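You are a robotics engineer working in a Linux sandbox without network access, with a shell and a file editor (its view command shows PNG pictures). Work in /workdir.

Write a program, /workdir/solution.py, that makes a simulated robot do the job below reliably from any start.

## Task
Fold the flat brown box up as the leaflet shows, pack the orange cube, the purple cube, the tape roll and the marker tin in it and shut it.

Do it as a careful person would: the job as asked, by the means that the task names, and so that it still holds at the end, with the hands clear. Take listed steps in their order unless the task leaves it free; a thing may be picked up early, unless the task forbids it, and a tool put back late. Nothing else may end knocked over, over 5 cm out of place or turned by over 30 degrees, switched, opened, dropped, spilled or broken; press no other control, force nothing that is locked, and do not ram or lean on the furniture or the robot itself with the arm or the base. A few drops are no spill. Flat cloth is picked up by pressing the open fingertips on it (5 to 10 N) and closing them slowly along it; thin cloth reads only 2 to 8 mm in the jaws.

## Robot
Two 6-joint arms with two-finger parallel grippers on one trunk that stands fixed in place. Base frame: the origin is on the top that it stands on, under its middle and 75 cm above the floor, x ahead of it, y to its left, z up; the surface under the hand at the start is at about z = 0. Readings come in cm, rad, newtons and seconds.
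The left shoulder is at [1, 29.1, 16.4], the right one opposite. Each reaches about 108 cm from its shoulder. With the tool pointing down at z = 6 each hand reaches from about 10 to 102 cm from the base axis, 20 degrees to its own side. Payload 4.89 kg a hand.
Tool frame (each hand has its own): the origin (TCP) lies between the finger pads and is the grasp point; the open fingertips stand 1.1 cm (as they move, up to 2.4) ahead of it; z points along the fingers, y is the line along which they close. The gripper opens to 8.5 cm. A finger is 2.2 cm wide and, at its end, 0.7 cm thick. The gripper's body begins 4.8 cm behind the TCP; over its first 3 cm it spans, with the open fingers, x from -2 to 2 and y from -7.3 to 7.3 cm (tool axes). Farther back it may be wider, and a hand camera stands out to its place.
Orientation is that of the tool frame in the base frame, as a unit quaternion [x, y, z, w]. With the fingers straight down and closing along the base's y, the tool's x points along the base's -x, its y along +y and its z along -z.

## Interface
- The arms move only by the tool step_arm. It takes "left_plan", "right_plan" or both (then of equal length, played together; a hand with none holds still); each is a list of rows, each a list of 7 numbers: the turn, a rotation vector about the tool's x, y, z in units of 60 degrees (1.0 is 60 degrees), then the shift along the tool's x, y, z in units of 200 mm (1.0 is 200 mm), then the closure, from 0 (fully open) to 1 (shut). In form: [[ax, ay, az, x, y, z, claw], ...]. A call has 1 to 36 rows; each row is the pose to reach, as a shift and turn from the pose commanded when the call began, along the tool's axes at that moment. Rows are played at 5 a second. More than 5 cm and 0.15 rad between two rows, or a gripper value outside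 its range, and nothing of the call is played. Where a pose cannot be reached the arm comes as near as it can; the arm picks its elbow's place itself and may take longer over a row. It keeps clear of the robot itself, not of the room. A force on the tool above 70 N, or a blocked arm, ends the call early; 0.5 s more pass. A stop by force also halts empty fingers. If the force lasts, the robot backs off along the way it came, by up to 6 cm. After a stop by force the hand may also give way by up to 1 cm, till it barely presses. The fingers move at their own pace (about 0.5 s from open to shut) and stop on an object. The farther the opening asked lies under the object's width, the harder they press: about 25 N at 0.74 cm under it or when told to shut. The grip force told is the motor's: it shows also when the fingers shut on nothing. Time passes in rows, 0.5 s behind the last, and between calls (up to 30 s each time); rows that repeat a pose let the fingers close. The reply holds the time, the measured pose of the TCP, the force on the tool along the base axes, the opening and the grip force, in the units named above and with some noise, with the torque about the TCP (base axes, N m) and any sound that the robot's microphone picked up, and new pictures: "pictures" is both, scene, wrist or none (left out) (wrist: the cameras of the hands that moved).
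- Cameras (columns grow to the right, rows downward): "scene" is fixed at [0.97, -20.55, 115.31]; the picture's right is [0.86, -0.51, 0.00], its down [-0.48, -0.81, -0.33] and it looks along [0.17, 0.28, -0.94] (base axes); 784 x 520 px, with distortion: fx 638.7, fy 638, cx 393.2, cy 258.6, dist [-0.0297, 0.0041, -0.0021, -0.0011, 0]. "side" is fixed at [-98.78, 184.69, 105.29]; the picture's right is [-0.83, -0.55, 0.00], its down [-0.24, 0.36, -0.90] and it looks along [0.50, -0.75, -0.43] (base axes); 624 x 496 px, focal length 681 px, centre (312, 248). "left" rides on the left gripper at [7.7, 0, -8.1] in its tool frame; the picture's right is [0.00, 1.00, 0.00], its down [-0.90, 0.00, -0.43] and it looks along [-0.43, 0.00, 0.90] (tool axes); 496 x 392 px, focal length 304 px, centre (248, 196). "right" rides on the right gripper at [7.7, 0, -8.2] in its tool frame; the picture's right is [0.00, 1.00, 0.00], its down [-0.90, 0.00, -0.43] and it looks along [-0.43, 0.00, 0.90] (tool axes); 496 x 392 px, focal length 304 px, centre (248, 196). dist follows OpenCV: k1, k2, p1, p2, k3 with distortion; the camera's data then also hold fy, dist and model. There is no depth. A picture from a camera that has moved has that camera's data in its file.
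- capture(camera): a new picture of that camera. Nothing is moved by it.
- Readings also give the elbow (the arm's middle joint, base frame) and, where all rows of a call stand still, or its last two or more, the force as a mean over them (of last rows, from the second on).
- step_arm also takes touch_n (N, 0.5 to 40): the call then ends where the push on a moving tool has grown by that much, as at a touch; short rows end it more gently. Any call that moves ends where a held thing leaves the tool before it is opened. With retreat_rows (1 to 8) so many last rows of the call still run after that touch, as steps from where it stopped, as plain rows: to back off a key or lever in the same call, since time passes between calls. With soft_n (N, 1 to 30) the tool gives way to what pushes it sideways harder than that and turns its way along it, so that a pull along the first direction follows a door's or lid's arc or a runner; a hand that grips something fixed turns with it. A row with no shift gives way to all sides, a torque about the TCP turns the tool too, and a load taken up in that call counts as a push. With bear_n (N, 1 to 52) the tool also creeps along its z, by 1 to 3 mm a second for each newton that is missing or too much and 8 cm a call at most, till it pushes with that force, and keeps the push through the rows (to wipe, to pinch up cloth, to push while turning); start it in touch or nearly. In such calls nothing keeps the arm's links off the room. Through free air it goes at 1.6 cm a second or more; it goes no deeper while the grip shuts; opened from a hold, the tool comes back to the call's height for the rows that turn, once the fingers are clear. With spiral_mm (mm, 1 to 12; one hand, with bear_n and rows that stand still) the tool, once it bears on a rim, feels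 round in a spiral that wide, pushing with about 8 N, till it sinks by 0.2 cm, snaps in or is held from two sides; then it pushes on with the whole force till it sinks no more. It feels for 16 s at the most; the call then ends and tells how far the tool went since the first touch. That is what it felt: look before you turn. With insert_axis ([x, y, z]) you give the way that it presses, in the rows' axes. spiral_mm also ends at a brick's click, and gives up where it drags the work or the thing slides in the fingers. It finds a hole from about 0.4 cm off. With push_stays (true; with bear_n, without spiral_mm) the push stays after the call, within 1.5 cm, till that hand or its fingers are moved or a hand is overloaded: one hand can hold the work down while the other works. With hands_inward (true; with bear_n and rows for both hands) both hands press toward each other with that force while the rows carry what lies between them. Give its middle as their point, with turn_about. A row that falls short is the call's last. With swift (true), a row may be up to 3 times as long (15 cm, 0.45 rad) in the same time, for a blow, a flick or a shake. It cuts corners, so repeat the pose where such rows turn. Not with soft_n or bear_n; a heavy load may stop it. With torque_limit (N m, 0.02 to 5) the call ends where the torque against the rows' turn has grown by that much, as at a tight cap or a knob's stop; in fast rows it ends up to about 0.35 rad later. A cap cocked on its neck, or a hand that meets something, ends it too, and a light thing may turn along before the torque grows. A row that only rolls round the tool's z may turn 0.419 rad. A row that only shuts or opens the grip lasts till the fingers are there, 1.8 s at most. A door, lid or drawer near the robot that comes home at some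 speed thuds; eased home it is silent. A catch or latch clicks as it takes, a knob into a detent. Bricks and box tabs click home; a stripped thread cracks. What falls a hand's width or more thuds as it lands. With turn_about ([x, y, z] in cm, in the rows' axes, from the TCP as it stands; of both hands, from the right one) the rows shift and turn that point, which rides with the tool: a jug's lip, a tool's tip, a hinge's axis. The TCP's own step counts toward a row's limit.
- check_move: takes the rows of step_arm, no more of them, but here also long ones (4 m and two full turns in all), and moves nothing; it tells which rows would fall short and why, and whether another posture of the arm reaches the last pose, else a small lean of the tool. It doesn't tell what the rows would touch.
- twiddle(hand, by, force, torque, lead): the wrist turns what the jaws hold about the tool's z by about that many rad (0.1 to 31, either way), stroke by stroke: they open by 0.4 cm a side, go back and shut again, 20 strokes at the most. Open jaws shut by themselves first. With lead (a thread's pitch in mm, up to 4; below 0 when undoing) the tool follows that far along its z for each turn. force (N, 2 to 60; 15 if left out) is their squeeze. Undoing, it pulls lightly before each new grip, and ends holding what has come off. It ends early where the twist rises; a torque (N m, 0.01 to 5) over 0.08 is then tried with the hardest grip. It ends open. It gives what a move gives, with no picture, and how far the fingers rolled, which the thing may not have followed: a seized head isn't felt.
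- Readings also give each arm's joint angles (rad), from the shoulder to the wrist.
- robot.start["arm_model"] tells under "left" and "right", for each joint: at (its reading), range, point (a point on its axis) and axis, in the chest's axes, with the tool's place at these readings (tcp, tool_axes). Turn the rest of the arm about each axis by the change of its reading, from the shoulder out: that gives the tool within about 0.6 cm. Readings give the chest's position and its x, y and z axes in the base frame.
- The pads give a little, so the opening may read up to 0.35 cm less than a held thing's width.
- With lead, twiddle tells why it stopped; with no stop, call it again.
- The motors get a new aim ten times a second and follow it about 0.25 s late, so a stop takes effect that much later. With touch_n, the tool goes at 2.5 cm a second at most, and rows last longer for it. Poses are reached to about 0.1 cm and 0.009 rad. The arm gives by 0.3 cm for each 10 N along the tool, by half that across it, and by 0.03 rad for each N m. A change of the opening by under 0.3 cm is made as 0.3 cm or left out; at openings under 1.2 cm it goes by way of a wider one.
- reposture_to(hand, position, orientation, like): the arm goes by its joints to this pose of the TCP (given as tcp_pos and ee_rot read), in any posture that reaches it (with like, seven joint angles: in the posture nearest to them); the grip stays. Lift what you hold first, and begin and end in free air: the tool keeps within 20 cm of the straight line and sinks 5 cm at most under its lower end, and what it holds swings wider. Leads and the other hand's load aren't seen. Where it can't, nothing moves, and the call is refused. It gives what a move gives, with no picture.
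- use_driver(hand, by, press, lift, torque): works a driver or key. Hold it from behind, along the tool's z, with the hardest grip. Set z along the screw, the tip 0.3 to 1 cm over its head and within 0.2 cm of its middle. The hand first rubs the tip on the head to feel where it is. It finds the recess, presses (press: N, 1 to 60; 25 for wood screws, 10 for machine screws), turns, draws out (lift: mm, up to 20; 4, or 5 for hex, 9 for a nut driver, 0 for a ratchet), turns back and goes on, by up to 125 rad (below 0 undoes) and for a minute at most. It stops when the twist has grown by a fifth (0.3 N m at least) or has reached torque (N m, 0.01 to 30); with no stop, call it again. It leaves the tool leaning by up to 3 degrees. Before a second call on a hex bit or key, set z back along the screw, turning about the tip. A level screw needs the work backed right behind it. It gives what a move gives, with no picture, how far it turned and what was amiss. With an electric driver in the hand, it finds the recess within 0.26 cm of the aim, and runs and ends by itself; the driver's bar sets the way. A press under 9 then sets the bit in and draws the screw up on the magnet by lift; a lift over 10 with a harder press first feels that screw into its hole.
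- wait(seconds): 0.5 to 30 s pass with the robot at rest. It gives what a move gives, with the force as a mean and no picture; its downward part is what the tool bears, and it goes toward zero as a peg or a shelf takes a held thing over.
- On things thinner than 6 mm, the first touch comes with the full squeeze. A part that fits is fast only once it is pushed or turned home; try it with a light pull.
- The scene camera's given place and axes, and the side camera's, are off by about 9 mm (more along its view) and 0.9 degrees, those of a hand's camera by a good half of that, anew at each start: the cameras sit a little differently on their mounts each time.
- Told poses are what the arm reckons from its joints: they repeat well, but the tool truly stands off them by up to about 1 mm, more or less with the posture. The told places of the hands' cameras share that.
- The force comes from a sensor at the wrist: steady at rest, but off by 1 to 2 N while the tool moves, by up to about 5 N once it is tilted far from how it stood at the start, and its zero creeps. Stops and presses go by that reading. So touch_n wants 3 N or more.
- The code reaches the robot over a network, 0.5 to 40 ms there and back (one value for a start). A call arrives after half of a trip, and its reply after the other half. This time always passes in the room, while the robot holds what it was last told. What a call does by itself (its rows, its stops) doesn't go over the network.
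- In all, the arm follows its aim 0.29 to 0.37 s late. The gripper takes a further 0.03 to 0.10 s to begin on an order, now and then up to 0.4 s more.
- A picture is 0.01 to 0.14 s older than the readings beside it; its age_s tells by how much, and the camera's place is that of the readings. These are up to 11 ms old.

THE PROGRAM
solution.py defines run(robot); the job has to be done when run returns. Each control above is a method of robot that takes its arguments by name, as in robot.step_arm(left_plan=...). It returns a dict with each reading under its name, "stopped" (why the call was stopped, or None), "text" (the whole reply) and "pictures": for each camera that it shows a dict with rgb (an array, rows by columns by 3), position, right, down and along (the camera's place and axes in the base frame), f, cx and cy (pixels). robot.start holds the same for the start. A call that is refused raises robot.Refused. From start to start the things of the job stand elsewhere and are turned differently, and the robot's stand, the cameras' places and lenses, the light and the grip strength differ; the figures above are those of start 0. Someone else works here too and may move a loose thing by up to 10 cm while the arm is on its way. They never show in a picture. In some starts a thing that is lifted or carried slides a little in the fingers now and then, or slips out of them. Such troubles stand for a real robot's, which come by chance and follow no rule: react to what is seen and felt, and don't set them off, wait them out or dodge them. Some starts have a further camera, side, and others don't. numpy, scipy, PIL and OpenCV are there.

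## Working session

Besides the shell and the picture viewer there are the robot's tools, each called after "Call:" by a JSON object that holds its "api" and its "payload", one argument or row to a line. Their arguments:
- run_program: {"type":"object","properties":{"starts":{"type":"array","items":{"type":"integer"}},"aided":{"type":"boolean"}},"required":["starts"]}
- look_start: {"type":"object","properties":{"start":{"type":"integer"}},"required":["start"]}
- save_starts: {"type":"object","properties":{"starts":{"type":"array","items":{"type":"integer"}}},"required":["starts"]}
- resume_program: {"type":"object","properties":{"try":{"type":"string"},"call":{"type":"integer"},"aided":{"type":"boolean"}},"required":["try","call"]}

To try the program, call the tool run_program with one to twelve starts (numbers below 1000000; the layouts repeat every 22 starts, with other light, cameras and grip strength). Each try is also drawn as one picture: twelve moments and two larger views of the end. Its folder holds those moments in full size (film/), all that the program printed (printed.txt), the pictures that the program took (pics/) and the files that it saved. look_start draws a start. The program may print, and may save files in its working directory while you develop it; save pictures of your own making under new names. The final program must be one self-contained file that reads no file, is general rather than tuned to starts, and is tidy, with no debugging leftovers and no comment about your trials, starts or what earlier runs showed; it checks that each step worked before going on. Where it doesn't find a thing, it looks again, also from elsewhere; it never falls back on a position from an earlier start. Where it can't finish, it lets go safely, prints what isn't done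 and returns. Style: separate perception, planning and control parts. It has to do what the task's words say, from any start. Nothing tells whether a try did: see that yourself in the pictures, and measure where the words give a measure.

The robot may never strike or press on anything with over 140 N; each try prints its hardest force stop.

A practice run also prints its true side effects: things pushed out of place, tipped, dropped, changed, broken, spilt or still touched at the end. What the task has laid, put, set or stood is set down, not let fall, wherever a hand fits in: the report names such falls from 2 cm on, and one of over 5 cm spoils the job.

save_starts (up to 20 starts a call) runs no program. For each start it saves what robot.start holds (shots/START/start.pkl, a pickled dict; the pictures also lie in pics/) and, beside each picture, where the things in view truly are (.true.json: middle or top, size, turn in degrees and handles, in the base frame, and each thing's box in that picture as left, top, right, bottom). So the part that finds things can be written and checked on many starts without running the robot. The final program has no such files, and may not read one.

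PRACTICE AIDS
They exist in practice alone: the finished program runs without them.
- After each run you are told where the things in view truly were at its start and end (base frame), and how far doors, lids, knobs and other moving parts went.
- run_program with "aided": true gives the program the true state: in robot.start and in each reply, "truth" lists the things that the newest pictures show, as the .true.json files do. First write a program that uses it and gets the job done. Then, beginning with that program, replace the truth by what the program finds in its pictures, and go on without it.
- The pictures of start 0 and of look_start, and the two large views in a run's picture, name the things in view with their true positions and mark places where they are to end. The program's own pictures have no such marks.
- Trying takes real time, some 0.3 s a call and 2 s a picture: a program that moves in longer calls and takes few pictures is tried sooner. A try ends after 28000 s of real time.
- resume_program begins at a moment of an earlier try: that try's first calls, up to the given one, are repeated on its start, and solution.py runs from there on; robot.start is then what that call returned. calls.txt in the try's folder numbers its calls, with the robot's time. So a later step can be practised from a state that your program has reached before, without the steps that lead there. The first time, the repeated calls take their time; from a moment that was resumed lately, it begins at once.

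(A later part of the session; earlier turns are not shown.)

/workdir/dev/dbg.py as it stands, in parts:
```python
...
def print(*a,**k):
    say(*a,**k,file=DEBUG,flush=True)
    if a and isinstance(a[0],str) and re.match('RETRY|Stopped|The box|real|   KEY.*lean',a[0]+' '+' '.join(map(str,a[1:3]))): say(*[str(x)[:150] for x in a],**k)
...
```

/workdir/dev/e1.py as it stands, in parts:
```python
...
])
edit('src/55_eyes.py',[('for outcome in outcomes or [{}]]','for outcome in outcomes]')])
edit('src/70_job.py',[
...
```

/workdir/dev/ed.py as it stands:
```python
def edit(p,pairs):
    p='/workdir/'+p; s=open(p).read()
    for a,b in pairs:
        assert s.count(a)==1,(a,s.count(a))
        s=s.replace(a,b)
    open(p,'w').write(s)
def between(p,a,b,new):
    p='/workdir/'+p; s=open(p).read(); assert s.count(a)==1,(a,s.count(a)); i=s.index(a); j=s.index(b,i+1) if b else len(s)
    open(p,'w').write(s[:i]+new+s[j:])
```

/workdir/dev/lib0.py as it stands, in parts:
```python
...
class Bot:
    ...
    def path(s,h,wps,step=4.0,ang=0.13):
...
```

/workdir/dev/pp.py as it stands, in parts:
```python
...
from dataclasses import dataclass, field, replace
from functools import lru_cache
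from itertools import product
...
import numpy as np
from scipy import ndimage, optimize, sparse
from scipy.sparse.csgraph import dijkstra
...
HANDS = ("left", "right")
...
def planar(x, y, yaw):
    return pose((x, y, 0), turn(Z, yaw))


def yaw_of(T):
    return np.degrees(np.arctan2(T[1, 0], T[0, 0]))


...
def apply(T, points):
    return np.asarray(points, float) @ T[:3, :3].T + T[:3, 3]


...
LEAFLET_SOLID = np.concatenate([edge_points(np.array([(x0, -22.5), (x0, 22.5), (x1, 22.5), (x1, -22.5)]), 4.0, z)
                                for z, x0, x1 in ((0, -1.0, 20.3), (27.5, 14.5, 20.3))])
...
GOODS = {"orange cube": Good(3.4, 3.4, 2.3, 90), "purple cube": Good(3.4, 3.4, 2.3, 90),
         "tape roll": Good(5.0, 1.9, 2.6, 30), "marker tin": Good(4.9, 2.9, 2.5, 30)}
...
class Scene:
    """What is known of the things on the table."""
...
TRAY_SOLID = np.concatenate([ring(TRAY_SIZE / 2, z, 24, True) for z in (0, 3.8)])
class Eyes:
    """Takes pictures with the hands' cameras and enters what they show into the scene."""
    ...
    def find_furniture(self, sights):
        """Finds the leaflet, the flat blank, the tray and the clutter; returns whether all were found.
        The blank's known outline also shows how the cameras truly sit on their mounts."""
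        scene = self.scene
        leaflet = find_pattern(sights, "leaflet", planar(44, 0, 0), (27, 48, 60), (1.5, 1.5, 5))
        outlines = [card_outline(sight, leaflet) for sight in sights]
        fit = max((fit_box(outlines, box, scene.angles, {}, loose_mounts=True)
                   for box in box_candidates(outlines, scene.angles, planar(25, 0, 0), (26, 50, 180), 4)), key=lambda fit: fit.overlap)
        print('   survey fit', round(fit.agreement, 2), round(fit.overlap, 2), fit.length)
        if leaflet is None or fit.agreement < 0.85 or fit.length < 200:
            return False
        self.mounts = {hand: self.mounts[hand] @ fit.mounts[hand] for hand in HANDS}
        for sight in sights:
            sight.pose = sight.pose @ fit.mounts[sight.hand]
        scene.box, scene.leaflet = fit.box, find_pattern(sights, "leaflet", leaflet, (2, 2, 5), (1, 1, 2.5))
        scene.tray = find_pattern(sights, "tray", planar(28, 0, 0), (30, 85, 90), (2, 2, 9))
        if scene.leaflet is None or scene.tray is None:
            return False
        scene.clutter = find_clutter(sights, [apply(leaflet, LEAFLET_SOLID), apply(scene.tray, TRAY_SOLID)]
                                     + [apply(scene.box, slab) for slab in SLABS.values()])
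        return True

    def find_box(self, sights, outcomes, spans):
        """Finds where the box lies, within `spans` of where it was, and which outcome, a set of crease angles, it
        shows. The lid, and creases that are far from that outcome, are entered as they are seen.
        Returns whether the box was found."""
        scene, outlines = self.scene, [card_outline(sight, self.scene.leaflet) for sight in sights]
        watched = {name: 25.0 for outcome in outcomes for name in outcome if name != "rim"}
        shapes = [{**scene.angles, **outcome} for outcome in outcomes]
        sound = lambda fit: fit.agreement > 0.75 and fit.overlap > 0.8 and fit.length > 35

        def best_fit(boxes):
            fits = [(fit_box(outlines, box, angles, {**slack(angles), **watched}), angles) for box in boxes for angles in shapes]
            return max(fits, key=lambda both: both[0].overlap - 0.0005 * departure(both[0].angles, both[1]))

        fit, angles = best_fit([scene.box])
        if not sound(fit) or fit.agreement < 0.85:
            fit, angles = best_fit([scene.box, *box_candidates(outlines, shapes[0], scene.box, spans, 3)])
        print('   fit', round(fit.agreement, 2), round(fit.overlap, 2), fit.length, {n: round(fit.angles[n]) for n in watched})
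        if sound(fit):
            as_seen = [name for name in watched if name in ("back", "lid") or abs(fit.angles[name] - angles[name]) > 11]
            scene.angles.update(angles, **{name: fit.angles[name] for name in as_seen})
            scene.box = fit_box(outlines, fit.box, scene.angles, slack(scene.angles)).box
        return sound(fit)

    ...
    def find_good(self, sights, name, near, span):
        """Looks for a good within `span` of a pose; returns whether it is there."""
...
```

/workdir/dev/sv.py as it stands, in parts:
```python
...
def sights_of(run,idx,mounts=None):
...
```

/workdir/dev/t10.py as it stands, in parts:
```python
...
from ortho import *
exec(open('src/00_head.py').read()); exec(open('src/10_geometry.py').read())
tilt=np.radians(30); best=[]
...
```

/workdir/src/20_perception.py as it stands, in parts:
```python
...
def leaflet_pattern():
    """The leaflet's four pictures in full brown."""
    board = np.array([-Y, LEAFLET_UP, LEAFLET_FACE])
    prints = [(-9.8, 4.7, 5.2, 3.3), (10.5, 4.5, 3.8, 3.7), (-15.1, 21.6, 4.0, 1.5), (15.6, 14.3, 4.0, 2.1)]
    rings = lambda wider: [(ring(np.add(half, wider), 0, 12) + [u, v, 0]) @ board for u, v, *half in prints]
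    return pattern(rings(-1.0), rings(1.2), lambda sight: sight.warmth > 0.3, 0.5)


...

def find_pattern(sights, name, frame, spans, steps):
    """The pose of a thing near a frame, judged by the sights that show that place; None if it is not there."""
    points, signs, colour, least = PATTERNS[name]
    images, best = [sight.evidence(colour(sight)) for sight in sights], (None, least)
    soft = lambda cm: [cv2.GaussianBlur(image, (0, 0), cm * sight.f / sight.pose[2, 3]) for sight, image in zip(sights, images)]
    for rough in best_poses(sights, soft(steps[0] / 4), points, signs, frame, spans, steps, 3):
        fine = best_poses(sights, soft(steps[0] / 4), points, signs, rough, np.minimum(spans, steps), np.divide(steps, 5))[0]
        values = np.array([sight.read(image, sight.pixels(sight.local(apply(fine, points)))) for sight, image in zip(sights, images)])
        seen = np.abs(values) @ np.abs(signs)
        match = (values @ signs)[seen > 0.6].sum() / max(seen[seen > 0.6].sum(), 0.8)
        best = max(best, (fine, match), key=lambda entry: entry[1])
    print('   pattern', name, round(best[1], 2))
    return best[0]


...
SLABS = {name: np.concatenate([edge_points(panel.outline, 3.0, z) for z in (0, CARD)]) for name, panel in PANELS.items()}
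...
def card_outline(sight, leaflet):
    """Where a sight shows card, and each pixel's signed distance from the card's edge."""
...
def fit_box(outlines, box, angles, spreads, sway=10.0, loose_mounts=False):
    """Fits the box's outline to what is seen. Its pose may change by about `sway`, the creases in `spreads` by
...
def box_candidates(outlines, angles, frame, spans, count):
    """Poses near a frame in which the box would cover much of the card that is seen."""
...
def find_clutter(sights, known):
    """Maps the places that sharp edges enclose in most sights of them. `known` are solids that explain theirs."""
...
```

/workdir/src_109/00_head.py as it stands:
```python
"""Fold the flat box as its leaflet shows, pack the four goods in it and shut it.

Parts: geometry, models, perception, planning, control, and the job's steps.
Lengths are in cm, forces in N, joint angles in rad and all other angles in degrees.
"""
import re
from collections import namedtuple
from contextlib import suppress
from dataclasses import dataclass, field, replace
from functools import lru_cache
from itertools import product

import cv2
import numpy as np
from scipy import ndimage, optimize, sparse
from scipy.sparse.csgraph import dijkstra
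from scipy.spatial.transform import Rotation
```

View /workdir/view/a.png

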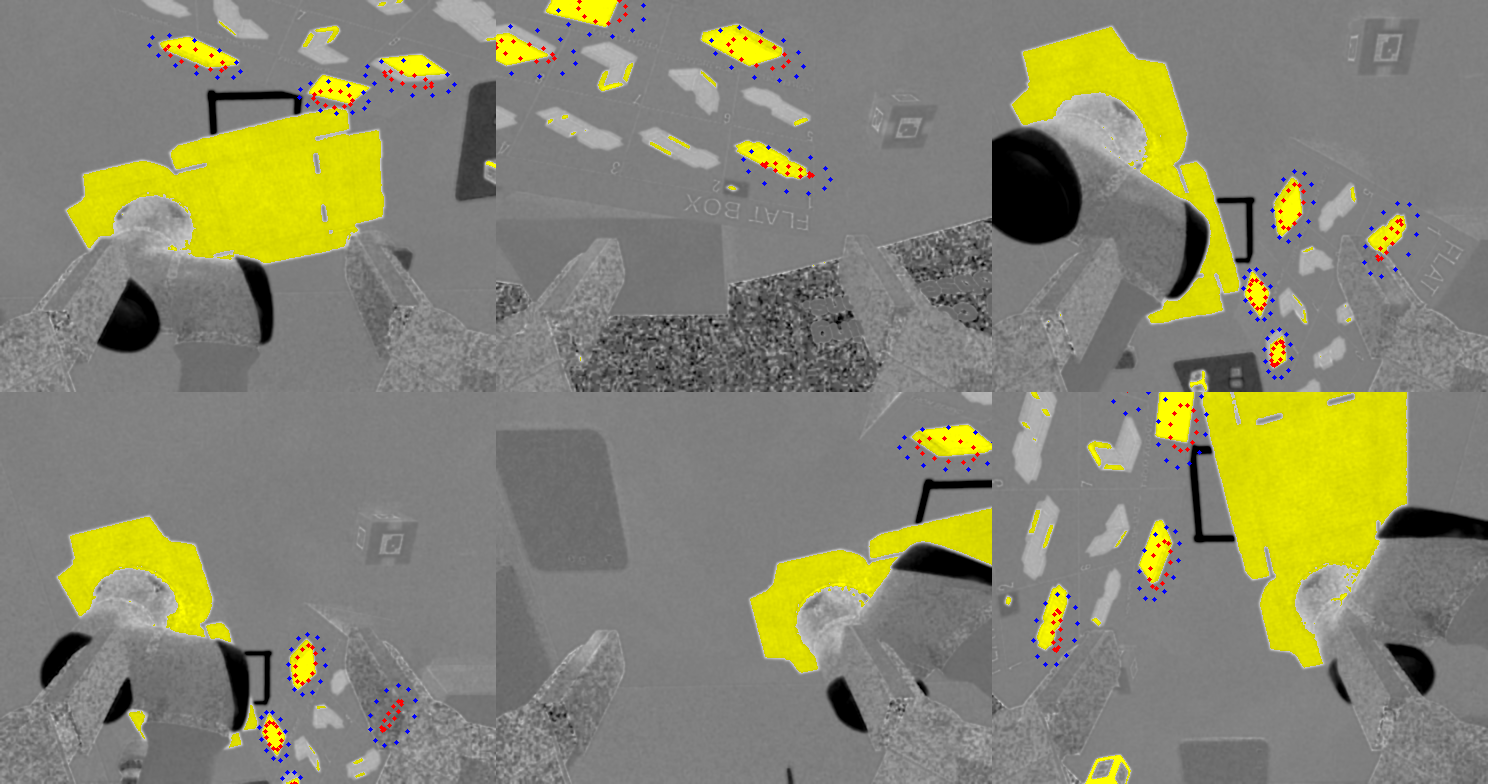

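```bash
cd /workdir && python3 - <<'EOF'
import sys; sys.path.insert(0,'dev')
from ed import *
edit('src/20_perception.py',[('''def find_pattern(sights, name, frame, spans, steps):
''','''def find_pattern(sights, name, frame, spans, steps, strictness=1.0):
'''),("(None, least)","(None, strictness * least)"),("lambda sight: sight.warmth > 0.3, 0.5)","lambda sight: sight.warmth > 0.3, 0.6)")])
between('src/55_eyes.py','        leaflet = find_pattern(sights, "leaflet", planar(44','    def find_box(','''        find_leaflet = partial(find_pattern, sights, "leaflet", planar(44, 0, 0), (27, 48, 60), (1.5, 1.5, 5))
        leaflet = find_leaflet(strictness=0.4) if scene.leaflet is None else scene.leaflet
        outlines = [card_outline(sight, leaflet) for sight in sights]
        boxes = box_candidates(outlines, scene.angles, planar(25, 0, 0), (26, 50, 180), 4)
        fit = max((fit_box(outlines, box, scene.angles, {}, loose_mounts=True) for box in boxes), key=lambda fit: fit.overlap)
        print('   survey fit', round(fit.agreement, 2), round(fit.overlap, 2), fit.length)
        if fit.agreement < 0.85 or fit.length < 200:
            return False
        self.mounts = {hand: self.mounts[hand] @ fit.mounts[hand] for hand in HANDS}
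        for sight in sights:
            sight.pose = sight.pose @ fit.mounts[sight.hand]
        leaflet, tray = find_leaflet(), find_pattern(sights, "tray", planar(28, 0, 0), (30, 85, 90), (2, 2, 9))
        if leaflet is None or tray is None:
            return False
        scene.box, scene.leaflet, scene.tray = fit.box, leaflet, tray
        scene.clutter = find_clutter(sights, [apply(leaflet, LEAFLET_SOLID), apply(tray, TRAY_SOLID)]
                                     + [apply(fit.box, slab) for slab in SLABS.values()])
        return True

''')
edit('src/00_head.py',[("import lru_cache","import lru_cache, partial"),("ndimage, optimize, sparse","ndimage, sparse")])
EOF
cat dev/ed.py; bash dev/mk.sh; python3 dev/und.py dev/pp.py; sed -n 20,50p src/55_eyes.py
cat > dev/sv2.py <<'EOF'
import sys; sys.path.insert(0,'/workdir/dev')
from sv import *
for run in sys.argv[1:]:
    S,truth=sights_of(run,range(12)); sc=Scene(); e=Eyes(None,None,sc); t=time.time()
    ok=e.find_furniture(S); tl=truth.get('flat box leaflet')
    print(run,ok,ok and ((apply(sc.leaflet,[9.65,0,0])[:2]-tl['centre'][:2]).round(1),round(yaw_of(sc.leaflet)-90-tl['yaw'],1)),[e.find_good(S,n,sc.tray,16) for n in GOODS] if ok else '',round(time.time()-t),flush=True)
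EOF
OMP_NUM_THREADS=1 python3 dev/sv2.py 109_start59 107_start47 109_start75 > /tmp/a.txt & OMP_NUM_THREADS=1 python3 dev/sv2.py 093_start36 109_start67 107_start54 > /tmp/b.txt; wait; cat /tmp/a.txt /tmp/b.txt | sed 's/   pattern//' | tr '\n' ';'
```

```text
def edit(p,pairs):
    p='/workdir/'+p; s=open(p).read()
    for a,b in pairs:
        assert s.count(a)==1,(a,s.count(a))
        s=s.replace(a,b)
    open(p,'w').write(s)
def between(p,a,b,new):
    p='/workdir/'+p; s=open(p).read(); assert s.count(a)==1,(a,s.count(a)); i=s.index(a); j=s.index(b,i+1) if b else len(s)
    open(p,'w').write(s[:i]+new+s[j:])
unused globals: ['panel', 'run']
        return sight

    def find_furniture(self, sights):
        """Finds the leaflet, the flat blank, the tray and the clutter; returns whether all were found.
        The blank's known outline also shows how the cameras truly sit on their mounts."""
        scene = self.scene
        find_leaflet = partial(find_pattern, sights, "leaflet", planar(44, 0, 0), (27, 48, 60), (1.5, 1.5, 5))
        leaflet = find_leaflet(strictness=0.4) if scene.leaflet is None else scene.leaflet
        outlines = [card_outline(sight, leaflet) for sight in sights]
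        boxes = box_candidates(outlines, scene.angles, planar(25, 0, 0), (26, 50, 180), 4)
        fit = max((fit_box(outlines, box, scene.angles, {}, loose_mounts=True) for box in boxes), key=lambda fit: fit.overlap)
        print('   survey fit', round(fit.agreement, 2), round(fit.overlap, 2), fit.length)
        if fit.agreement < 0.85 or fit.length < 200:
            return False
        self.mounts = {hand: self.mounts[hand] @ fit.mounts[hand] for hand in HANDS}
        for sight in sights:
            sight.pose = sight.pose @ fit.mounts[sight.hand]
        leaflet, tray = find_leaflet(), find_pattern(sights, "tray", planar(28, 0, 0), (30, 85, 90), (2, 2, 9))
        if leaflet is None or tray is None:
            return False
        scene.box, scene.leaflet, scene.tray = fit.box, leaflet, tray
        scene.clutter = find_clutter(sights, [apply(leaflet, LEAFLET_SOLID), apply(tray, TRAY_SOLID)]
                                     + [apply(fit.box, slab) for slab in SLABS.values()])
        return True

    def find_box(self, sights, outcomes, spans):
        """Finds where the box lies, within `spans` of where it was, and which outcome, a set of crease angles, it
        shows. The lid, and creases that are far from that outcome, are entered as they are seen.
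        Returns whether the box was found."""
        scene, outlines = self.scene, [card_outline(sight, self.scene.leaflet) for sight in sights]
        watched = {name: 25.0 for outcome in outcomes for name in outcome if name != "rim"}
 leaflet 0.44;   survey fit 0.99 0.88 523.0; leaflet 0.95; tray 1.0; orange cube 0.54; purple cube 0.65; tape roll 0.51; marker tin 0.93;109_start59 True (array([0.2, 0.1]), np.float64(0.0)) [True, True, True, True] 12; leaflet 0.52;   survey fit 0.94 0.86 431.5; leaflet 0.94; tray 1.0; orange cube 0.5; purple cube 0.62; tape roll 0.48; marker tin 0.99;107_start47 True (array([0.4, 0.5]), np.float64(-1.0)) [False, True, False, True] 13; leaflet 0.69;   survey fit 1.0 0.92 555.0; leaflet 0.85; tray 1.0; orange cube 0.5; purple cube 0.83; tape roll 0.57; marker tin 0.95;109_start75 True (array([0.1, 0.2]), np.float64(-1.0)) [False, True, True, True] 13; leaflet 0.37;   survey fit 0.99 0.91 738.0; leaflet 0.82; tray 1.0; orange cube 0.73; purple cube 0.97; tape roll 0.55; marker tin 1.0;093_start36 True (array([0.4, 0.1]), np.float64(-1.0)) [True, True, True, True] 12; leaflet 0.65;   survey fit 0.99 0.91 664.5; leaflet 0.98; tray 1.0; orange cube 0.62; purple cube 0.74; tape roll 0.65; marker tin 1.0;109_start67 True (array([ 0.3, -0.1]), np.float64(-1.0)) [True, True, True, True] 13; leaflet 0.7;   survey fit 1.0 0.9 648.0; leaflet 0.87; tray 1.0; orange cube 0.5; purple cube 0.81; tape roll 0.48; marker tin 0.98;107_start54 True (array([0.2, 0.1]), np.float64(-1.0)) [False, True, True, True] 13;
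```

Call:
{"api": "run_program", "payload": {
  "starts": [67,70,75,76,59,69,87,82,83,56,58,62],
  "aided": true
}}

```text
start 67: the program ran to its end; ended at 1314 s after 520 calls; force stops 0; side effects: none; picture: runs/110_start67/film.png
truly, at the start (base frame, cm): flat brown box middle [15.1, 22.5, 0.2], turned 17.0 degrees; orange cube middle [14.8, -15.2, 2.1], turned 10.0 degrees; flat brown box inside top [15.0, 22.6, 0.3], turned 17.0 degrees; purple cube middle [24.1, -14.8, 2.1], turned -2.0 degrees; tape roll middle [15.2, -25.7, 1.4], turned 3.0 degrees; marker tin middle [24.6, -25.2, 1.9], turned 3.0 degrees; blue marker box middle [71.5, -47.0, 3.4], turned -102.0 degrees; violet test lamp middle [48.6, -38.6, 4.2], turned 142.0 degrees; flat box leaflet middle [44.9, 27.0, 13.3], turned -84.0 degrees; test lamp switch middle [46.7, -41.1, 3.0], turned to 7.0 degrees (shut -7.0, open 7.0); mailer box lid middle [79.0, 5.3, 7.5], turned to -0.0 degrees (shut 0.0, open 125.0); flat brown box right front ear middle [30.2, 14.1, 0.2], turned to -0.0 degrees (shut 90.0, open 0.0); large mailer box middle [82.2, 5.2, 4.1], turned -91.0 degrees
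truly, at the end (base frame, cm): flat brown box middle [22.9, 12.3, 0.2], turned -171.0 degrees; orange cube middle [26.1, 16.5, 2.0], turned 130.0 degrees; flat brown box inside top [22.9, 12.1, 0.3], turned -171.0 degrees; purple cube middle [27.2, 9.2, 2.0], turned -110.0 degrees; tape roll middle [19.7, 7.8, 1.3], turned 137.0 degrees; marker tin middle [18.6, 15.1, 1.8], turned 39.0 degrees; flat brown box wall top middle [21.3, 21.7, 5.2], turned to 85.9 degrees (shut 90.0, open 0.0); flat brown box left front ear middle [27.8, 22.8, 2.7], turned to 89.6 degrees (shut 90.0, open 0.0); flat brown box front wall middle [21.3, 22.1, 2.7], turned to 89.4 degrees (shut 90.0, open 0.0); flat brown box inner wall middle [21.4, 21.4, 2.7], turned to 93.3 degrees (shut 90.0, open 0.0); flat brown box lid flap middle [21.5, 20.5, 2.4], turned to 103.3 degrees (shut 90.0, open 0.0); flat brown box right front ear middle [14.9, 20.7, 2.7], turned to 89.6 degrees (shut 90.0, open 0.0); flat brown box left side middle [32.2, 13.8, 2.7], turned to 89.5 degrees (shut 90.0, open 0.0); flat brown box left lid wing middle [31.8, 13.5, 2.8], turned to 87.9 degrees (shut 90.0, open 0.0); flat brown box lid middle [23.0, 11.8, 4.8], turned to 91.8 degrees (shut 90.0, open 0.0); flat box leaflet middle [44.9, 27.0, 13.3], turned -84.0 degrees
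truly, parts that move: test lamp switch turns from -7 (shut) to 7 (open) degrees: 7 at the start, 7 to 7 on the way, 7 at the end; mailer box lid turns from 0 (shut) to 125 (open) degrees: -0 at the start, -0 to -0 on the way, -0 at the end; flat brown box right front ear turns from 90 (shut) to 0 (open) degrees: -0 at the start, -17.8 to 144.1 on the way, 89.6 at the end; flat brown box right side turns from 90 (shut) to 0 (open) degrees: 0 at the start, 0 to 142.6 on the way, 89.8 at the end; flat brown box right back ear turns from 90 (shut) to 0 (open) degrees: 0 at the start, -17.8 to 141.7 on the way, 86.3 at the end; flat brown box right lid wing turns from 90 (shut) to 0 (open) degrees: 0 at the start, 0 to 149 on the way, 89.1 at the end; table scale tare button slides from 0 (shut) to 2 (open) mm: -0 at the start, -0 to -0 on the way, -0 at the end; flat brown box front wall turns from 90 (shut) to 0 (open) degrees: -0 at the start, -0 to 91.3 on the way, 89.4 at the end
RETRY the left hand's move ended early (stopped in row 26 (left hand): the arm was blocked (arm near the other arm); the commanded pose is now the measured 
RETRY the tape roll is not between the fingers
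The box is folded, packed and shut.
later {'flap': 103.3, 'Lside': 89.5, 'Lwing': 87.9, 'lid': 91.8}
later {'flap': 103.3, 'Lside': 89.5, 'Lwing': 87.9, 'lid': 91.8}
real 1823.5272483825684

start 70: the program ran to its end; ended at 1310 s after 505 calls; force stops 0; side effects: none; picture: runs/110_start70/film.png
truly, at the start (base frame, cm): flat brown box middle [14.8, 20.1, 0.2], turned 6.0 degrees; orange cube middle [22.8, -24.4, 2.1], turned 152.0 degrees; flat brown box inside top [14.8, 20.3, 0.3], turned 6.0 degrees; purple cube middle [15.1, -19.0, 2.1], turned 140.0 degrees; tape roll middle [28.8, -15.8, 1.4], turned 145.0 degrees; marker tin middle [21.1, -10.4, 1.9], turned 145.0 degrees; flat box leaflet middle [45.1, 23.4, 13.3], turned -87.0 degrees; violet test lamp middle [48.6, -38.6, 4.2], turned 142.0 degrees; test lamp switch middle [46.7, -41.1, 3.0], turned to 7.0 degrees (shut -7.0, open 7.0); tracker power switch middle [49.5, -55.0, 5.1], turned to -7.0 degrees (shut -7.0, open 7.0); blue marker box middle [71.5, -47.0, 3.4], turned -102.0 degrees; mailer box lid middle [79.0, 5.3, 7.5], turned to -0.0 degrees (shut 0.0, open 125.0); log key middle [49.5, -60.0, 4.8], slid to -0.0 (shut 0.0, open 0.5); flat brown box right side middle [26.7, 21.4, 0.2], turned to 0.0 degrees (shut 90.0, open 0.0); flat brown box right front ear middle [27.9, 8.9, 0.2], turned to -0.0 degrees (shut 90.0, open 0.0); large mailer box middle [82.2, 5.2, 4.1], turned -91.0 degrees
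truly, at the end (base frame, cm): flat brown box middle [15.9, 18.3, 0.2], turned -119.0 degrees; orange cube middle [10.8, 16.8, 2.0], turned 106.0 degrees; flat brown box inside top [16.1, 18.2, 0.3], turned -119.0 degrees; purple cube middle [21.0, 19.6, 2.0], turned 91.0 degrees; tape roll middle [14.5, 23.3, 1.3], turned -133.0 degrees; marker tin middle [17.2, 13.1, 1.8], turned 122.0 degrees; flat brown box right front ear middle [4.4, 17.3, 2.7], turned to 89.6 degrees (shut 90.0, open 0.0); flat brown box wall top middle [7.6, 23.0, 5.2], turned to 88.2 degrees (shut 90.0, open 0.0); flat brown box front wall middle [7.3, 23.2, 2.7], turned to 89.4 degrees (shut 90.0, open 0.0); flat brown box inner wall middle [7.9, 22.8, 2.7], turned to 91.0 degrees (shut 90.0, open 0.0); flat brown box lid flap middle [8.6, 22.4, 2.4], turned to 103.3 degrees (shut 90.0, open 0.0); flat brown box left front ear middle [10.8, 28.6, 2.7], turned to 89.6 degrees (shut 90.0, open 0.0); flat brown box right side middle [11.3, 10.1, 2.7], turned to 89.5 degrees (shut 90.0, open 0.0); flat brown box right lid wing middle [11.7, 10.3, 2.8], turned to 87.9 degrees (shut 90.0, open 0.0); flat brown box lid middle [16.3, 18.0, 4.8], turned to 91.8 degrees (shut 90.0, open 0.0); flat brown box left lid wing middle [20.5, 26.0, 2.8], turned to 88.9 degrees (shut 90.0, open 0.0)
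truly, parts that move: test lamp switch turns from -7 (shut) to 7 (open) degrees: 7 at the start, 7 to 7 on the way, 7 at the end; tracker power switch turns from -7 (shut) to 7 (open) degrees: -7 at the start, -7 to -7 on the way, -7 at the end; mailer box lid turns from 0 (shut) to 125 (open) degrees: -0 at the start, -0 to -0 on the way, -0 at the end; log key slides from 0 (shut) to 5 (open) mm: -0 at the start, -0 to -0 on the way, -0 at the end; flat brown box right side turns from 90 (shut) to 0 (open) degrees: 0 at the start, 0 to 143.8 on the way, 89.5 at the end; flat brown box right front ear turns from 90 (shut) to 0 (open) degrees: -0 at the start, -21.2 to 143.7 on the way, 89.6 at the end; calibration key slides from 0 (shut) to 5 (open) mm: -0 at the start, -0 to -0 on the way, -0 at the end; record key slides from 0 (shut) to 5 (open) mm: -0 at the start, -0 to -0 on the way, -0 at the end
The box is folded, packed and shut.
later {'flap': 103.3, 'Rside': 89.5, 'Rwing': 87.9, 'lid': 91.8, 'Lwing': 88.9}
later {'flap': 103.3, 'Rside': 89.5, 'Rwing': 87.9, 'lid': 91.8, 'Lwing': 88.9}
real 1830.2470788955688

start 75: the program ran to its end; ended at 1333 s after 533 calls; force stops 0; side effects: none; picture: runs/110_start75/film.png
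truly, at the start (base frame, cm): flat brown box middle [10.7, 21.8, 0.2], turned -11.0 degrees; orange cube middle [-0.6, -24.9, 2.1], turned 85.0 degrees; flat brown box inside top [10.7, 22.0, 0.3], turned -11.0 degrees; purple cube middle [1.3, -15.7, 2.1], turned 73.0 degrees; tape roll middle [9.7, -27.0, 1.4], turned 78.0 degrees; marker tin middle [11.6, -17.8, 1.9], turned 78.0 degrees; flat box leaflet middle [40.9, 11.4, 13.3], turned -97.0 degrees; tracker power switch middle [44.5, -60.0, 5.1], turned to -7.0 degrees (shut -7.0, open 7.0); test lamp switch middle [41.7, -46.1, 3.0], turned to 7.0 degrees (shut -7.0, open 7.0); violet test lamp middle [43.6, -43.6, 4.2], turned 142.0 degrees; log key middle [44.5, -65.0, 4.8], slid to -0.0 (shut 0.0, open 0.5); blue marker box middle [66.5, -52.0, 3.4], turned -102.0 degrees; calibration key middle [44.5, -70.0, 4.8], slid to -0.0 (shut 0.0, open 0.5); mailer box lid middle [74.0, 0.3, 7.5], turned to -0.0 degrees (shut 0.0, open 125.0); large mailer box middle [77.2, 0.2, 4.1], turned -91.0 degrees; flat brown box right front ear middle [20.0, 7.3, 0.2], turned to -0.0 degrees (shut 90.0, open 0.0)
truly, at the end (base frame, cm): flat brown box middle [18.0, 9.8, 0.2], turned 170.0 degrees; orange cube middle [20.9, 5.5, 2.0], turned -145.0 degrees; flat brown box inside top [18.0, 9.6, 0.3], turned 170.0 degrees; purple cube middle [22.0, 12.8, 2.0], turned 36.0 degrees; tape roll middle [13.6, 6.8, 1.3], turned 168.0 degrees; marker tin middle [14.8, 14.0, 1.8], turned 19.0 degrees; flat brown box wall top middle [19.7, 19.2, 5.2], turned to 88.2 degrees (shut 90.0, open 0.0); flat brown box left front ear middle [26.1, 18.1, 2.7], turned to 89.6 degrees (shut 90.0, open 0.0); flat brown box front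 wall middle [19.7, 19.6, 2.7], turned to 89.4 degrees (shut 90.0, open 0.0); flat brown box inner wall middle [19.6, 18.9, 2.7], turned to 90.9 degrees (shut 90.0, open 0.0); flat brown box right front ear middle [13.3, 20.3, 2.7], turned to 89.6 degrees (shut 90.0, open 0.0); flat brown box left side middle [27.3, 8.1, 2.7], turned to 89.5 degrees (shut 90.0, open 0.0); flat brown box left lid wing middle [26.8, 8.0, 2.8], turned to 87.9 degrees (shut 90.0, open 0.0); flat brown box lid middle [17.9, 9.3, 4.8], turned to 91.8 degrees (shut 90.0, open 0.0); flat box leaflet middle [40.9, 11.4, 13.3], turned -97.0 degrees; flat brown box right lid wing middle [9.1, 11.1, 2.8], turned to 87.9 degrees (shut 90.0, open 0.0)
truly, parts that move: tracker power switch turns from -7 (shut) to 7 (open) degrees: -7 at the start, -7 to -7 on the way, -7 at the end; test lamp switch turns from -7 (shut) to 7 (open) degrees: 7 at the start, 7 to 7 on the way, 7 at the end; log key slides from 0 (shut) to 5 (open) mm: -0 at the start, -0 to -0 on the way, -0 at the end; calibration key slides from 0 (shut) to 5 (open) mm: -0 at the start, -0 to -0 on the way, -0 at the end; mailer box lid turns from 0 (shut) to 125 (open) degrees: -0 at the start, -0 to -0 on the way, -0 at the end; flat brown box right front ear turns from 90 (shut) to 0 (open) degrees: -0 at the start, -19.5 to 144.7 on the way, 89.6 at the end; flat brown box right back ear turns from 90 (shut) to 0 (open) degrees: 0 at the start, -19.5 to 148.5 on the way, 85.8 at the end; flat brown box right side turns from 90 (shut) to 0 (open) degrees: 0 at the start, 0 to 143.2 on the way, 89.5 at the end
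RETRY the inner wall is not between the fingers
The box is folded, packed and shut.
later {'flap': 103.3, 'Lside': 89.5, 'Lwing': 87.9, 'lid': 91.8}
later {'flap': 103.3, 'Lside': 89.5, 'Lwing': 87.9, 'lid': 91.8}
real 1839.4636585712433

start 76: the program ran to its end; ended at 1201 s after 480 calls; force stops 1, the hardest at 70 N; side effects: parcel tray right was pushed out of place; picture: runs/110_start76/film.png
truly, at the start (base frame, cm): flat brown box middle [13.9, 23.5, 0.2], turned 14.0 degrees; orange cube middle [30.3, -19.7, 2.1], turned -104.0 degrees; flat brown box inside top [13.9, 23.7, 0.3], turned 14.0 degrees; purple cube middle [27.0, -28.5, 2.1], turned -116.0 degrees; tape roll middle [20.5, -16.0, 1.4], turned -111.0 degrees; marker tin middle [17.2, -24.8, 1.9], turned -111.0 degrees; flat box leaflet middle [47.7, 15.4, 13.3], turned -93.0 degrees; mailer box lid middle [79.0, 5.3, 7.5], turned to -0.0 degrees (shut 0.0, open 125.0); blue marker box middle [71.5, -47.0, 3.4], turned -102.0 degrees; violet test lamp middle [48.6, -38.6, 4.2], turned 142.0 degrees; large mailer box middle [82.2, 5.2, 4.1], turned -91.0 degrees; tracker power switch middle [49.5, -55.0, 5.1], turned to -7.0 degrees (shut -7.0, open 7.0); flat brown box right front ear middle [28.5, 14.3, 0.2], turned to -0.0 degrees (shut 90.0, open 0.0); log key middle [49.5, -60.0, 4.8], slid to -0.0 (shut 0.0, open 0.5); flat brown box right side middle [25.5, 26.4, 0.2], turned to 0.0 degrees (shut 90.0, open 0.0)
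truly, at the end (base frame, cm): flat brown box middle [21.9, 8.4, 0.2], turned 169.0 degrees; orange cube middle [26.2, 11.3, 2.0], turned 34.0 degrees; flat brown box inside top [21.9, 8.2, 0.3], turned 169.0 degrees; purple cube middle [18.7, 12.6, 2.0], turned 35.0 degrees; tape roll middle [17.5, 5.4, 1.3], turned 66.0 degrees; marker tin middle [25.0, 3.9, 1.8], turned 171.0 degrees; flat brown box wall top middle [23.7, 17.8, 5.2], turned to 87.9 degrees (shut 90.0, open 0.0); flat brown box left front ear middle [30.1, 16.6, 2.7], turned to 89.6 degrees (shut 90.0, open 0.0); flat brown box front wall middle [23.8, 18.1, 2.7], turned to 89.4 degrees (shut 90.0, open 0.0); flat brown box inner wall middle [23.6, 17.4, 2.7], turned to 91.2 degrees (shut 90.0, open 0.0); flat brown box lid middle [21.8, 7.9, 4.8], turned to 91.8 degrees (shut 90.0, open 0.0); flat brown box left side middle [31.2, 6.6, 2.7], turned to 89.5 degrees (shut 90.0, open 0.0); flat brown box left lid wing middle [30.7, 6.5, 2.8], turned to 87.9 degrees (shut 90.0, open 0.0); flat box leaflet middle [47.7, 15.4, 13.3], turned -93.0 degrees; flat brown box right lid wing middle [13.0, 9.9, 2.8], turned to 88.9 degrees (shut 90.0, open 0.0); flat brown box right side middle [12.7, 10.1, 2.7], turned to 89.5 degrees (shut 90.0, open 0.0)
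truly, parts that move: mailer box lid turns from 0 (shut) to 125 (open) degrees: -0 at the start, -0 to -0 on the way, -0 at the end; tracker power switch turns from -7 (shut) to 7 (open) degrees: -7 at the start, -7 to -7 on the way, -7 at the end; flat brown box right front ear turns from 90 (shut) to 0 (open) degrees: -0 at the start, -21 to 145.4 on the way, 89.6 at the end; log key slides from 0 (shut) to 5 (open) mm: -0 at the start, -0 to -0 on the way, -0 at the end; flat brown box right side turns from 90 (shut) to 0 (open) degrees: 0 at the start, 0 to 143.7 on the way, 89.5 at the end; flat brown box right back ear turns from 90 (shut) to 0 (open) degrees: 0 at the start, -20.9 to 145 on the way, 85.4 at the end; flat brown box right lid wing turns from 90 (shut) to 0 (open) degrees: 0 at the start, 0 to 148.9 on the way, 88.9 at the end; table scale tare button slides from 0 (shut) to 2 (open) mm: -0 at the start, -0 to -0 on the way, -0 at the end
The box is folded, packed and shut.
later {'flap': 103.3, 'lid': 91.8, 'Lside': 89.5, 'Lwing': 87.9}
later {'flap': 103.3, 'lid': 91.8, 'Lside': 89.5, 'Lwing': 87.9}
real 1673.9916636943817

start 59: the program ran to its end; ended at 1261 s after 510 calls; force stops 0; side effects: none; picture: runs/110_start59/film.png
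truly, at the start (base frame, cm): flat brown box middle [11.8, 20.0, 0.2], turned 13.0 degrees; orange cube middle [17.8, -19.5, 2.1], turned 16.0 degrees; flat brown box inside top [11.7, 20.2, 0.3], turned 13.0 degrees; purple cube middle [27.1, -18.0, 2.1], turned 4.0 degrees; tape roll middle [19.4, -29.9, 1.4], turned 9.0 degrees; marker tin middle [28.7, -28.4, 1.9], turned 9.0 degrees; blue marker box middle [66.5, -47.0, 3.4], turned -102.0 degrees; tracker power switch middle [44.5, -55.0, 5.1], turned to -7.0 degrees (shut -7.0, open 7.0); log key middle [44.5, -60.0, 4.8], slid to -0.0 (shut 0.0, open 0.5); mailer box lid middle [74.0, 5.3, 7.5], turned to -0.0 degrees (shut 0.0, open 125.0); calibration key middle [44.5, -65.0, 4.8], slid to -0.0 (shut 0.0, open 0.5); flat box leaflet middle [41.2, 19.2, 13.3], turned -104.0 degrees; large mailer box middle [77.2, 5.2, 4.1], turned -91.0 degrees; violet test lamp middle [43.6, -38.6, 4.2], turned 142.0 degrees; flat brown box right front ear middle [26.1, 10.4, 0.2], turned to -0.0 degrees (shut 90.0, open 0.0)
truly, at the end (base frame, cm): flat brown box middle [10.3, 16.8, 0.2], turned -115.0 degrees; orange cube middle [17.8, -19.5, 2.1], turned 16.0 degrees; flat brown box inside top [10.4, 16.7, 0.3], turned -115.0 degrees; purple cube middle [27.1, -18.0, 2.1], turned 4.0 degrees; tape roll middle [19.4, -29.9, 1.4], turned 9.0 degrees; marker tin middle [28.7, -28.4, 1.9], turned 9.0 degrees; flat brown box wall top middle [1.5, 20.8, 5.2], turned to 86.1 degrees (shut 90.0, open 0.0); flat brown box lid flap middle [33.3, 6.2, 16.8], turned to 104.0 degrees (shut 90.0, open 0.0); flat brown box right front ear middle [-1.2, 14.9, 2.7], turned to 89.6 degrees (shut 90.0, open 0.0); flat brown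 box inner wall middle [1.9, 20.6, 2.7], turned to 93.1 degrees (shut 90.0, open 0.0); flat brown box right side middle [6.3, 8.2, 2.7], turned to 89.0 degrees (shut 90.0, open 0.0); flat brown box front wall middle [1.2, 20.9, 2.7], turned to 89.4 degrees (shut 90.0, open 0.0); flat brown box right lid wing middle [24.4, 0.3, 10.4], turned to 86.8 degrees (shut 90.0, open 0.0); flat brown box right back ear middle [16.6, 6.5, 2.7], turned to 79.8 degrees (shut 90.0, open 0.0); flat brown box left side middle [14.2, 25.3, 2.7], turned to 89.7 degrees (shut 90.0, open 0.0); flat brown box lid middle [29.3, 8.0, 8.8], turned to 28.0 degrees (shut 90.0, open 0.0)
truly, parts that move: tracker power switch turns from -7 (shut) to 7 (open) degrees: -7 at the start, -7 to -7 on the way, -7 at the end; log key slides from 0 (shut) to 5 (open) mm: -0 at the start, -0 to -0 on the way, -0 at the end; mailer box lid turns from 0 (shut) to 125 (open) degrees: -0 at the start, -0 to -0 on the way, -0 at the end; calibration key slides from 0 (shut) to 5 (open) mm: -0 at the start, -0 to -0 on the way, -0 at the end; flat brown box right front ear turns from 90 (shut) to 0 (open) degrees: -0 at the start, -12.1 to 147.3 on the way, 89.6 at the end; flat brown box right side turns from 90 (shut) to 0 (open) degrees: 0 at the start, 0 to 140.4 on the way, 89 at the end; flat brown box right back ear turns from 90 (shut) to 0 (open) degrees: 0 at the start, -12.1 to 141.6 on the way, 79.8 at the end; flat brown box right lid wing turns from 90 (shut) to 0 (open) degrees: 0 at the start, 0 to 148.5 on the way, 86.8 at the end
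RETRY the inner wall is not between the fingers
RETRY the right hand did not reach its pose
RETRY the lid is not between the fingers
RETRY the lid is not between the fingers
RETRY there is no place with room for the left wing
RETRY there is no place with room for the left wing
Stopped, because left wing: there is no place with room for the left wing. Not done: fold its lid; pack the goods; shut the box
later {'flap': 104.0, 'Rside': 89.0, 'Rwing': 86.8, 'Lside': 89.7}
later {'flap': 104.0, 'Rside': 89.0, 'Rwing': 86.8, 'Lside': 89.7}
real 1854.9436149597168

start 69: the program ran to its end; ended at 1363 s after 511 calls; force stops 0; side effects: none; picture: runs/110_start69/film.png
truly, at the start (base frame, cm): flat brown box middle [7.5, -21.3, 0.2], turned 28.0 degrees; orange cube middle [9.4, -75.4, 2.1], turned -179.0 degrees; flat brown box inside top [7.4, -21.1, 0.3], turned 28.0 degrees; purple cube middle [0.1, -74.4, 2.1], turned 169.0 degrees; tape roll middle [10.6, -65.0, 1.4], turned 174.0 degrees; marker tin middle [1.2, -63.9, 1.9], turned 174.0 degrees; small white box middle [48.1, 10.1, 3.4], turned -90.0 degrees; flat box leaflet middle [40.3, -17.3, 13.3], turned -96.0 degrees; violet test lamp middle [43.6, -83.6, 4.2], turned 142.0 degrees; test lamp switch middle [41.7, -86.1, 3.0], turned to 7.0 degrees (shut -7.0, open 7.0); mailer box lid middle [74.0, -39.7, 7.5], turned to -0.0 degrees (shut 0.0, open 125.0); blue marker box middle [66.5, -92.0, 3.4], turned -102.0 degrees
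truly, at the end (base frame, cm): flat brown box middle [18.1, -10.1, 0.2], turned 1.0 degrees; orange cube middle [14.6, -13.6, 2.0], turned -134.0 degrees; flat brown box inside top [18.1, -9.9, 0.3], turned 1.0 degrees; purple cube middle [21.9, -13.6, 2.0], turned -149.0 degrees; tape roll middle [21.8, -6.2, 1.3], turned 78.0 degrees; marker tin middle [14.2, -6.9, 1.8], turned -74.0 degrees; flat brown box right front ear middle [24.8, -19.6, 2.7], turned to 89.6 degrees (shut 90.0, open 0.0); flat brown box wall top middle [18.3, -19.7, 5.2], turned to 86.8 degrees (shut 90.0, open 0.0); flat brown box front wall middle [18.3, -20.0, 2.7], turned to 89.4 degrees (shut 90.0, open 0.0); flat brown box inner wall middle [18.3, -19.3, 2.7], turned to 92.4 degrees (shut 90.0, open 0.0); flat brown box lid flap middle [18.3, -18.4, 2.4], turned to 103.3 degrees (shut 90.0, open 0.0); flat brown box left front ear middle [11.8, -19.8, 2.7], turned to 89.6 degrees (shut 90.0, open 0.0); flat box leaflet middle [40.3, -17.3, 13.3], turned -96.0 degrees; flat brown box right side middle [27.5, -9.9, 2.7], turned to 89.5 degrees (shut 90.0, open 0.0); flat brown box right lid wing middle [27.1, -9.7, 2.8], turned to 87.9 degrees (shut 90.0, open 0.0); flat brown box lid middle [18.1, -9.6, 4.8], turned to 91.8 degrees (shut 90.0, open 0.0)
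truly, parts that move: test lamp switch turns from -7 (shut) to 7 (open) degrees: 7 at the start, 7 to 7 on the way, 7 at the end; mailer box lid turns from 0 (shut) to 125 (open) degrees: -0 at the start, -0 to -0 on the way, -0 at the end; table scale tare button slides from 0 (shut) to 2 (open) mm: -0 at the start, -0 to -0 on the way, -0 at the end; flat brown box right front ear turns from 90 (shut) to 0 (open) degrees: -0 at the start, -25.6 to 146.1 on the way, 89.6 at the end; flat brown box right side turns from 90 (shut) to 0 (open) degrees: 0 at the start, 0 to 145.4 on the way, 89.5 at the end; flat brown box inner wall turns from 90 (shut) to 0 (open) degrees: 0 at the start, -1.6 to 125.1 on the way, 92.4 at the end; flat brown box front wall turns from 90 (shut) to 0 (open) degrees: -0 at the start, -0.1 to 91.1 on the way, 89.4 at the end; flat brown box wall top turns from 90 (shut) to 0 (open) degrees: -0 at the start, -0 to 91.9 on the way, 86.8 at the end
The box is folded, packed and shut.
later {'flap': 103.3, 'Rside': 89.5, 'Rwing': 87.9, 'lid': 91.8}
later {'flap': 103.3, 'Rside': 89.5, 'Rwing': 87.9, 'lid': 91.8}
real 2091.2138607501984

start 87: the program ran to its end; ended at 1367 s after 511 calls; force stops 0; side effects: none; picture: runs/110_start87/film.png
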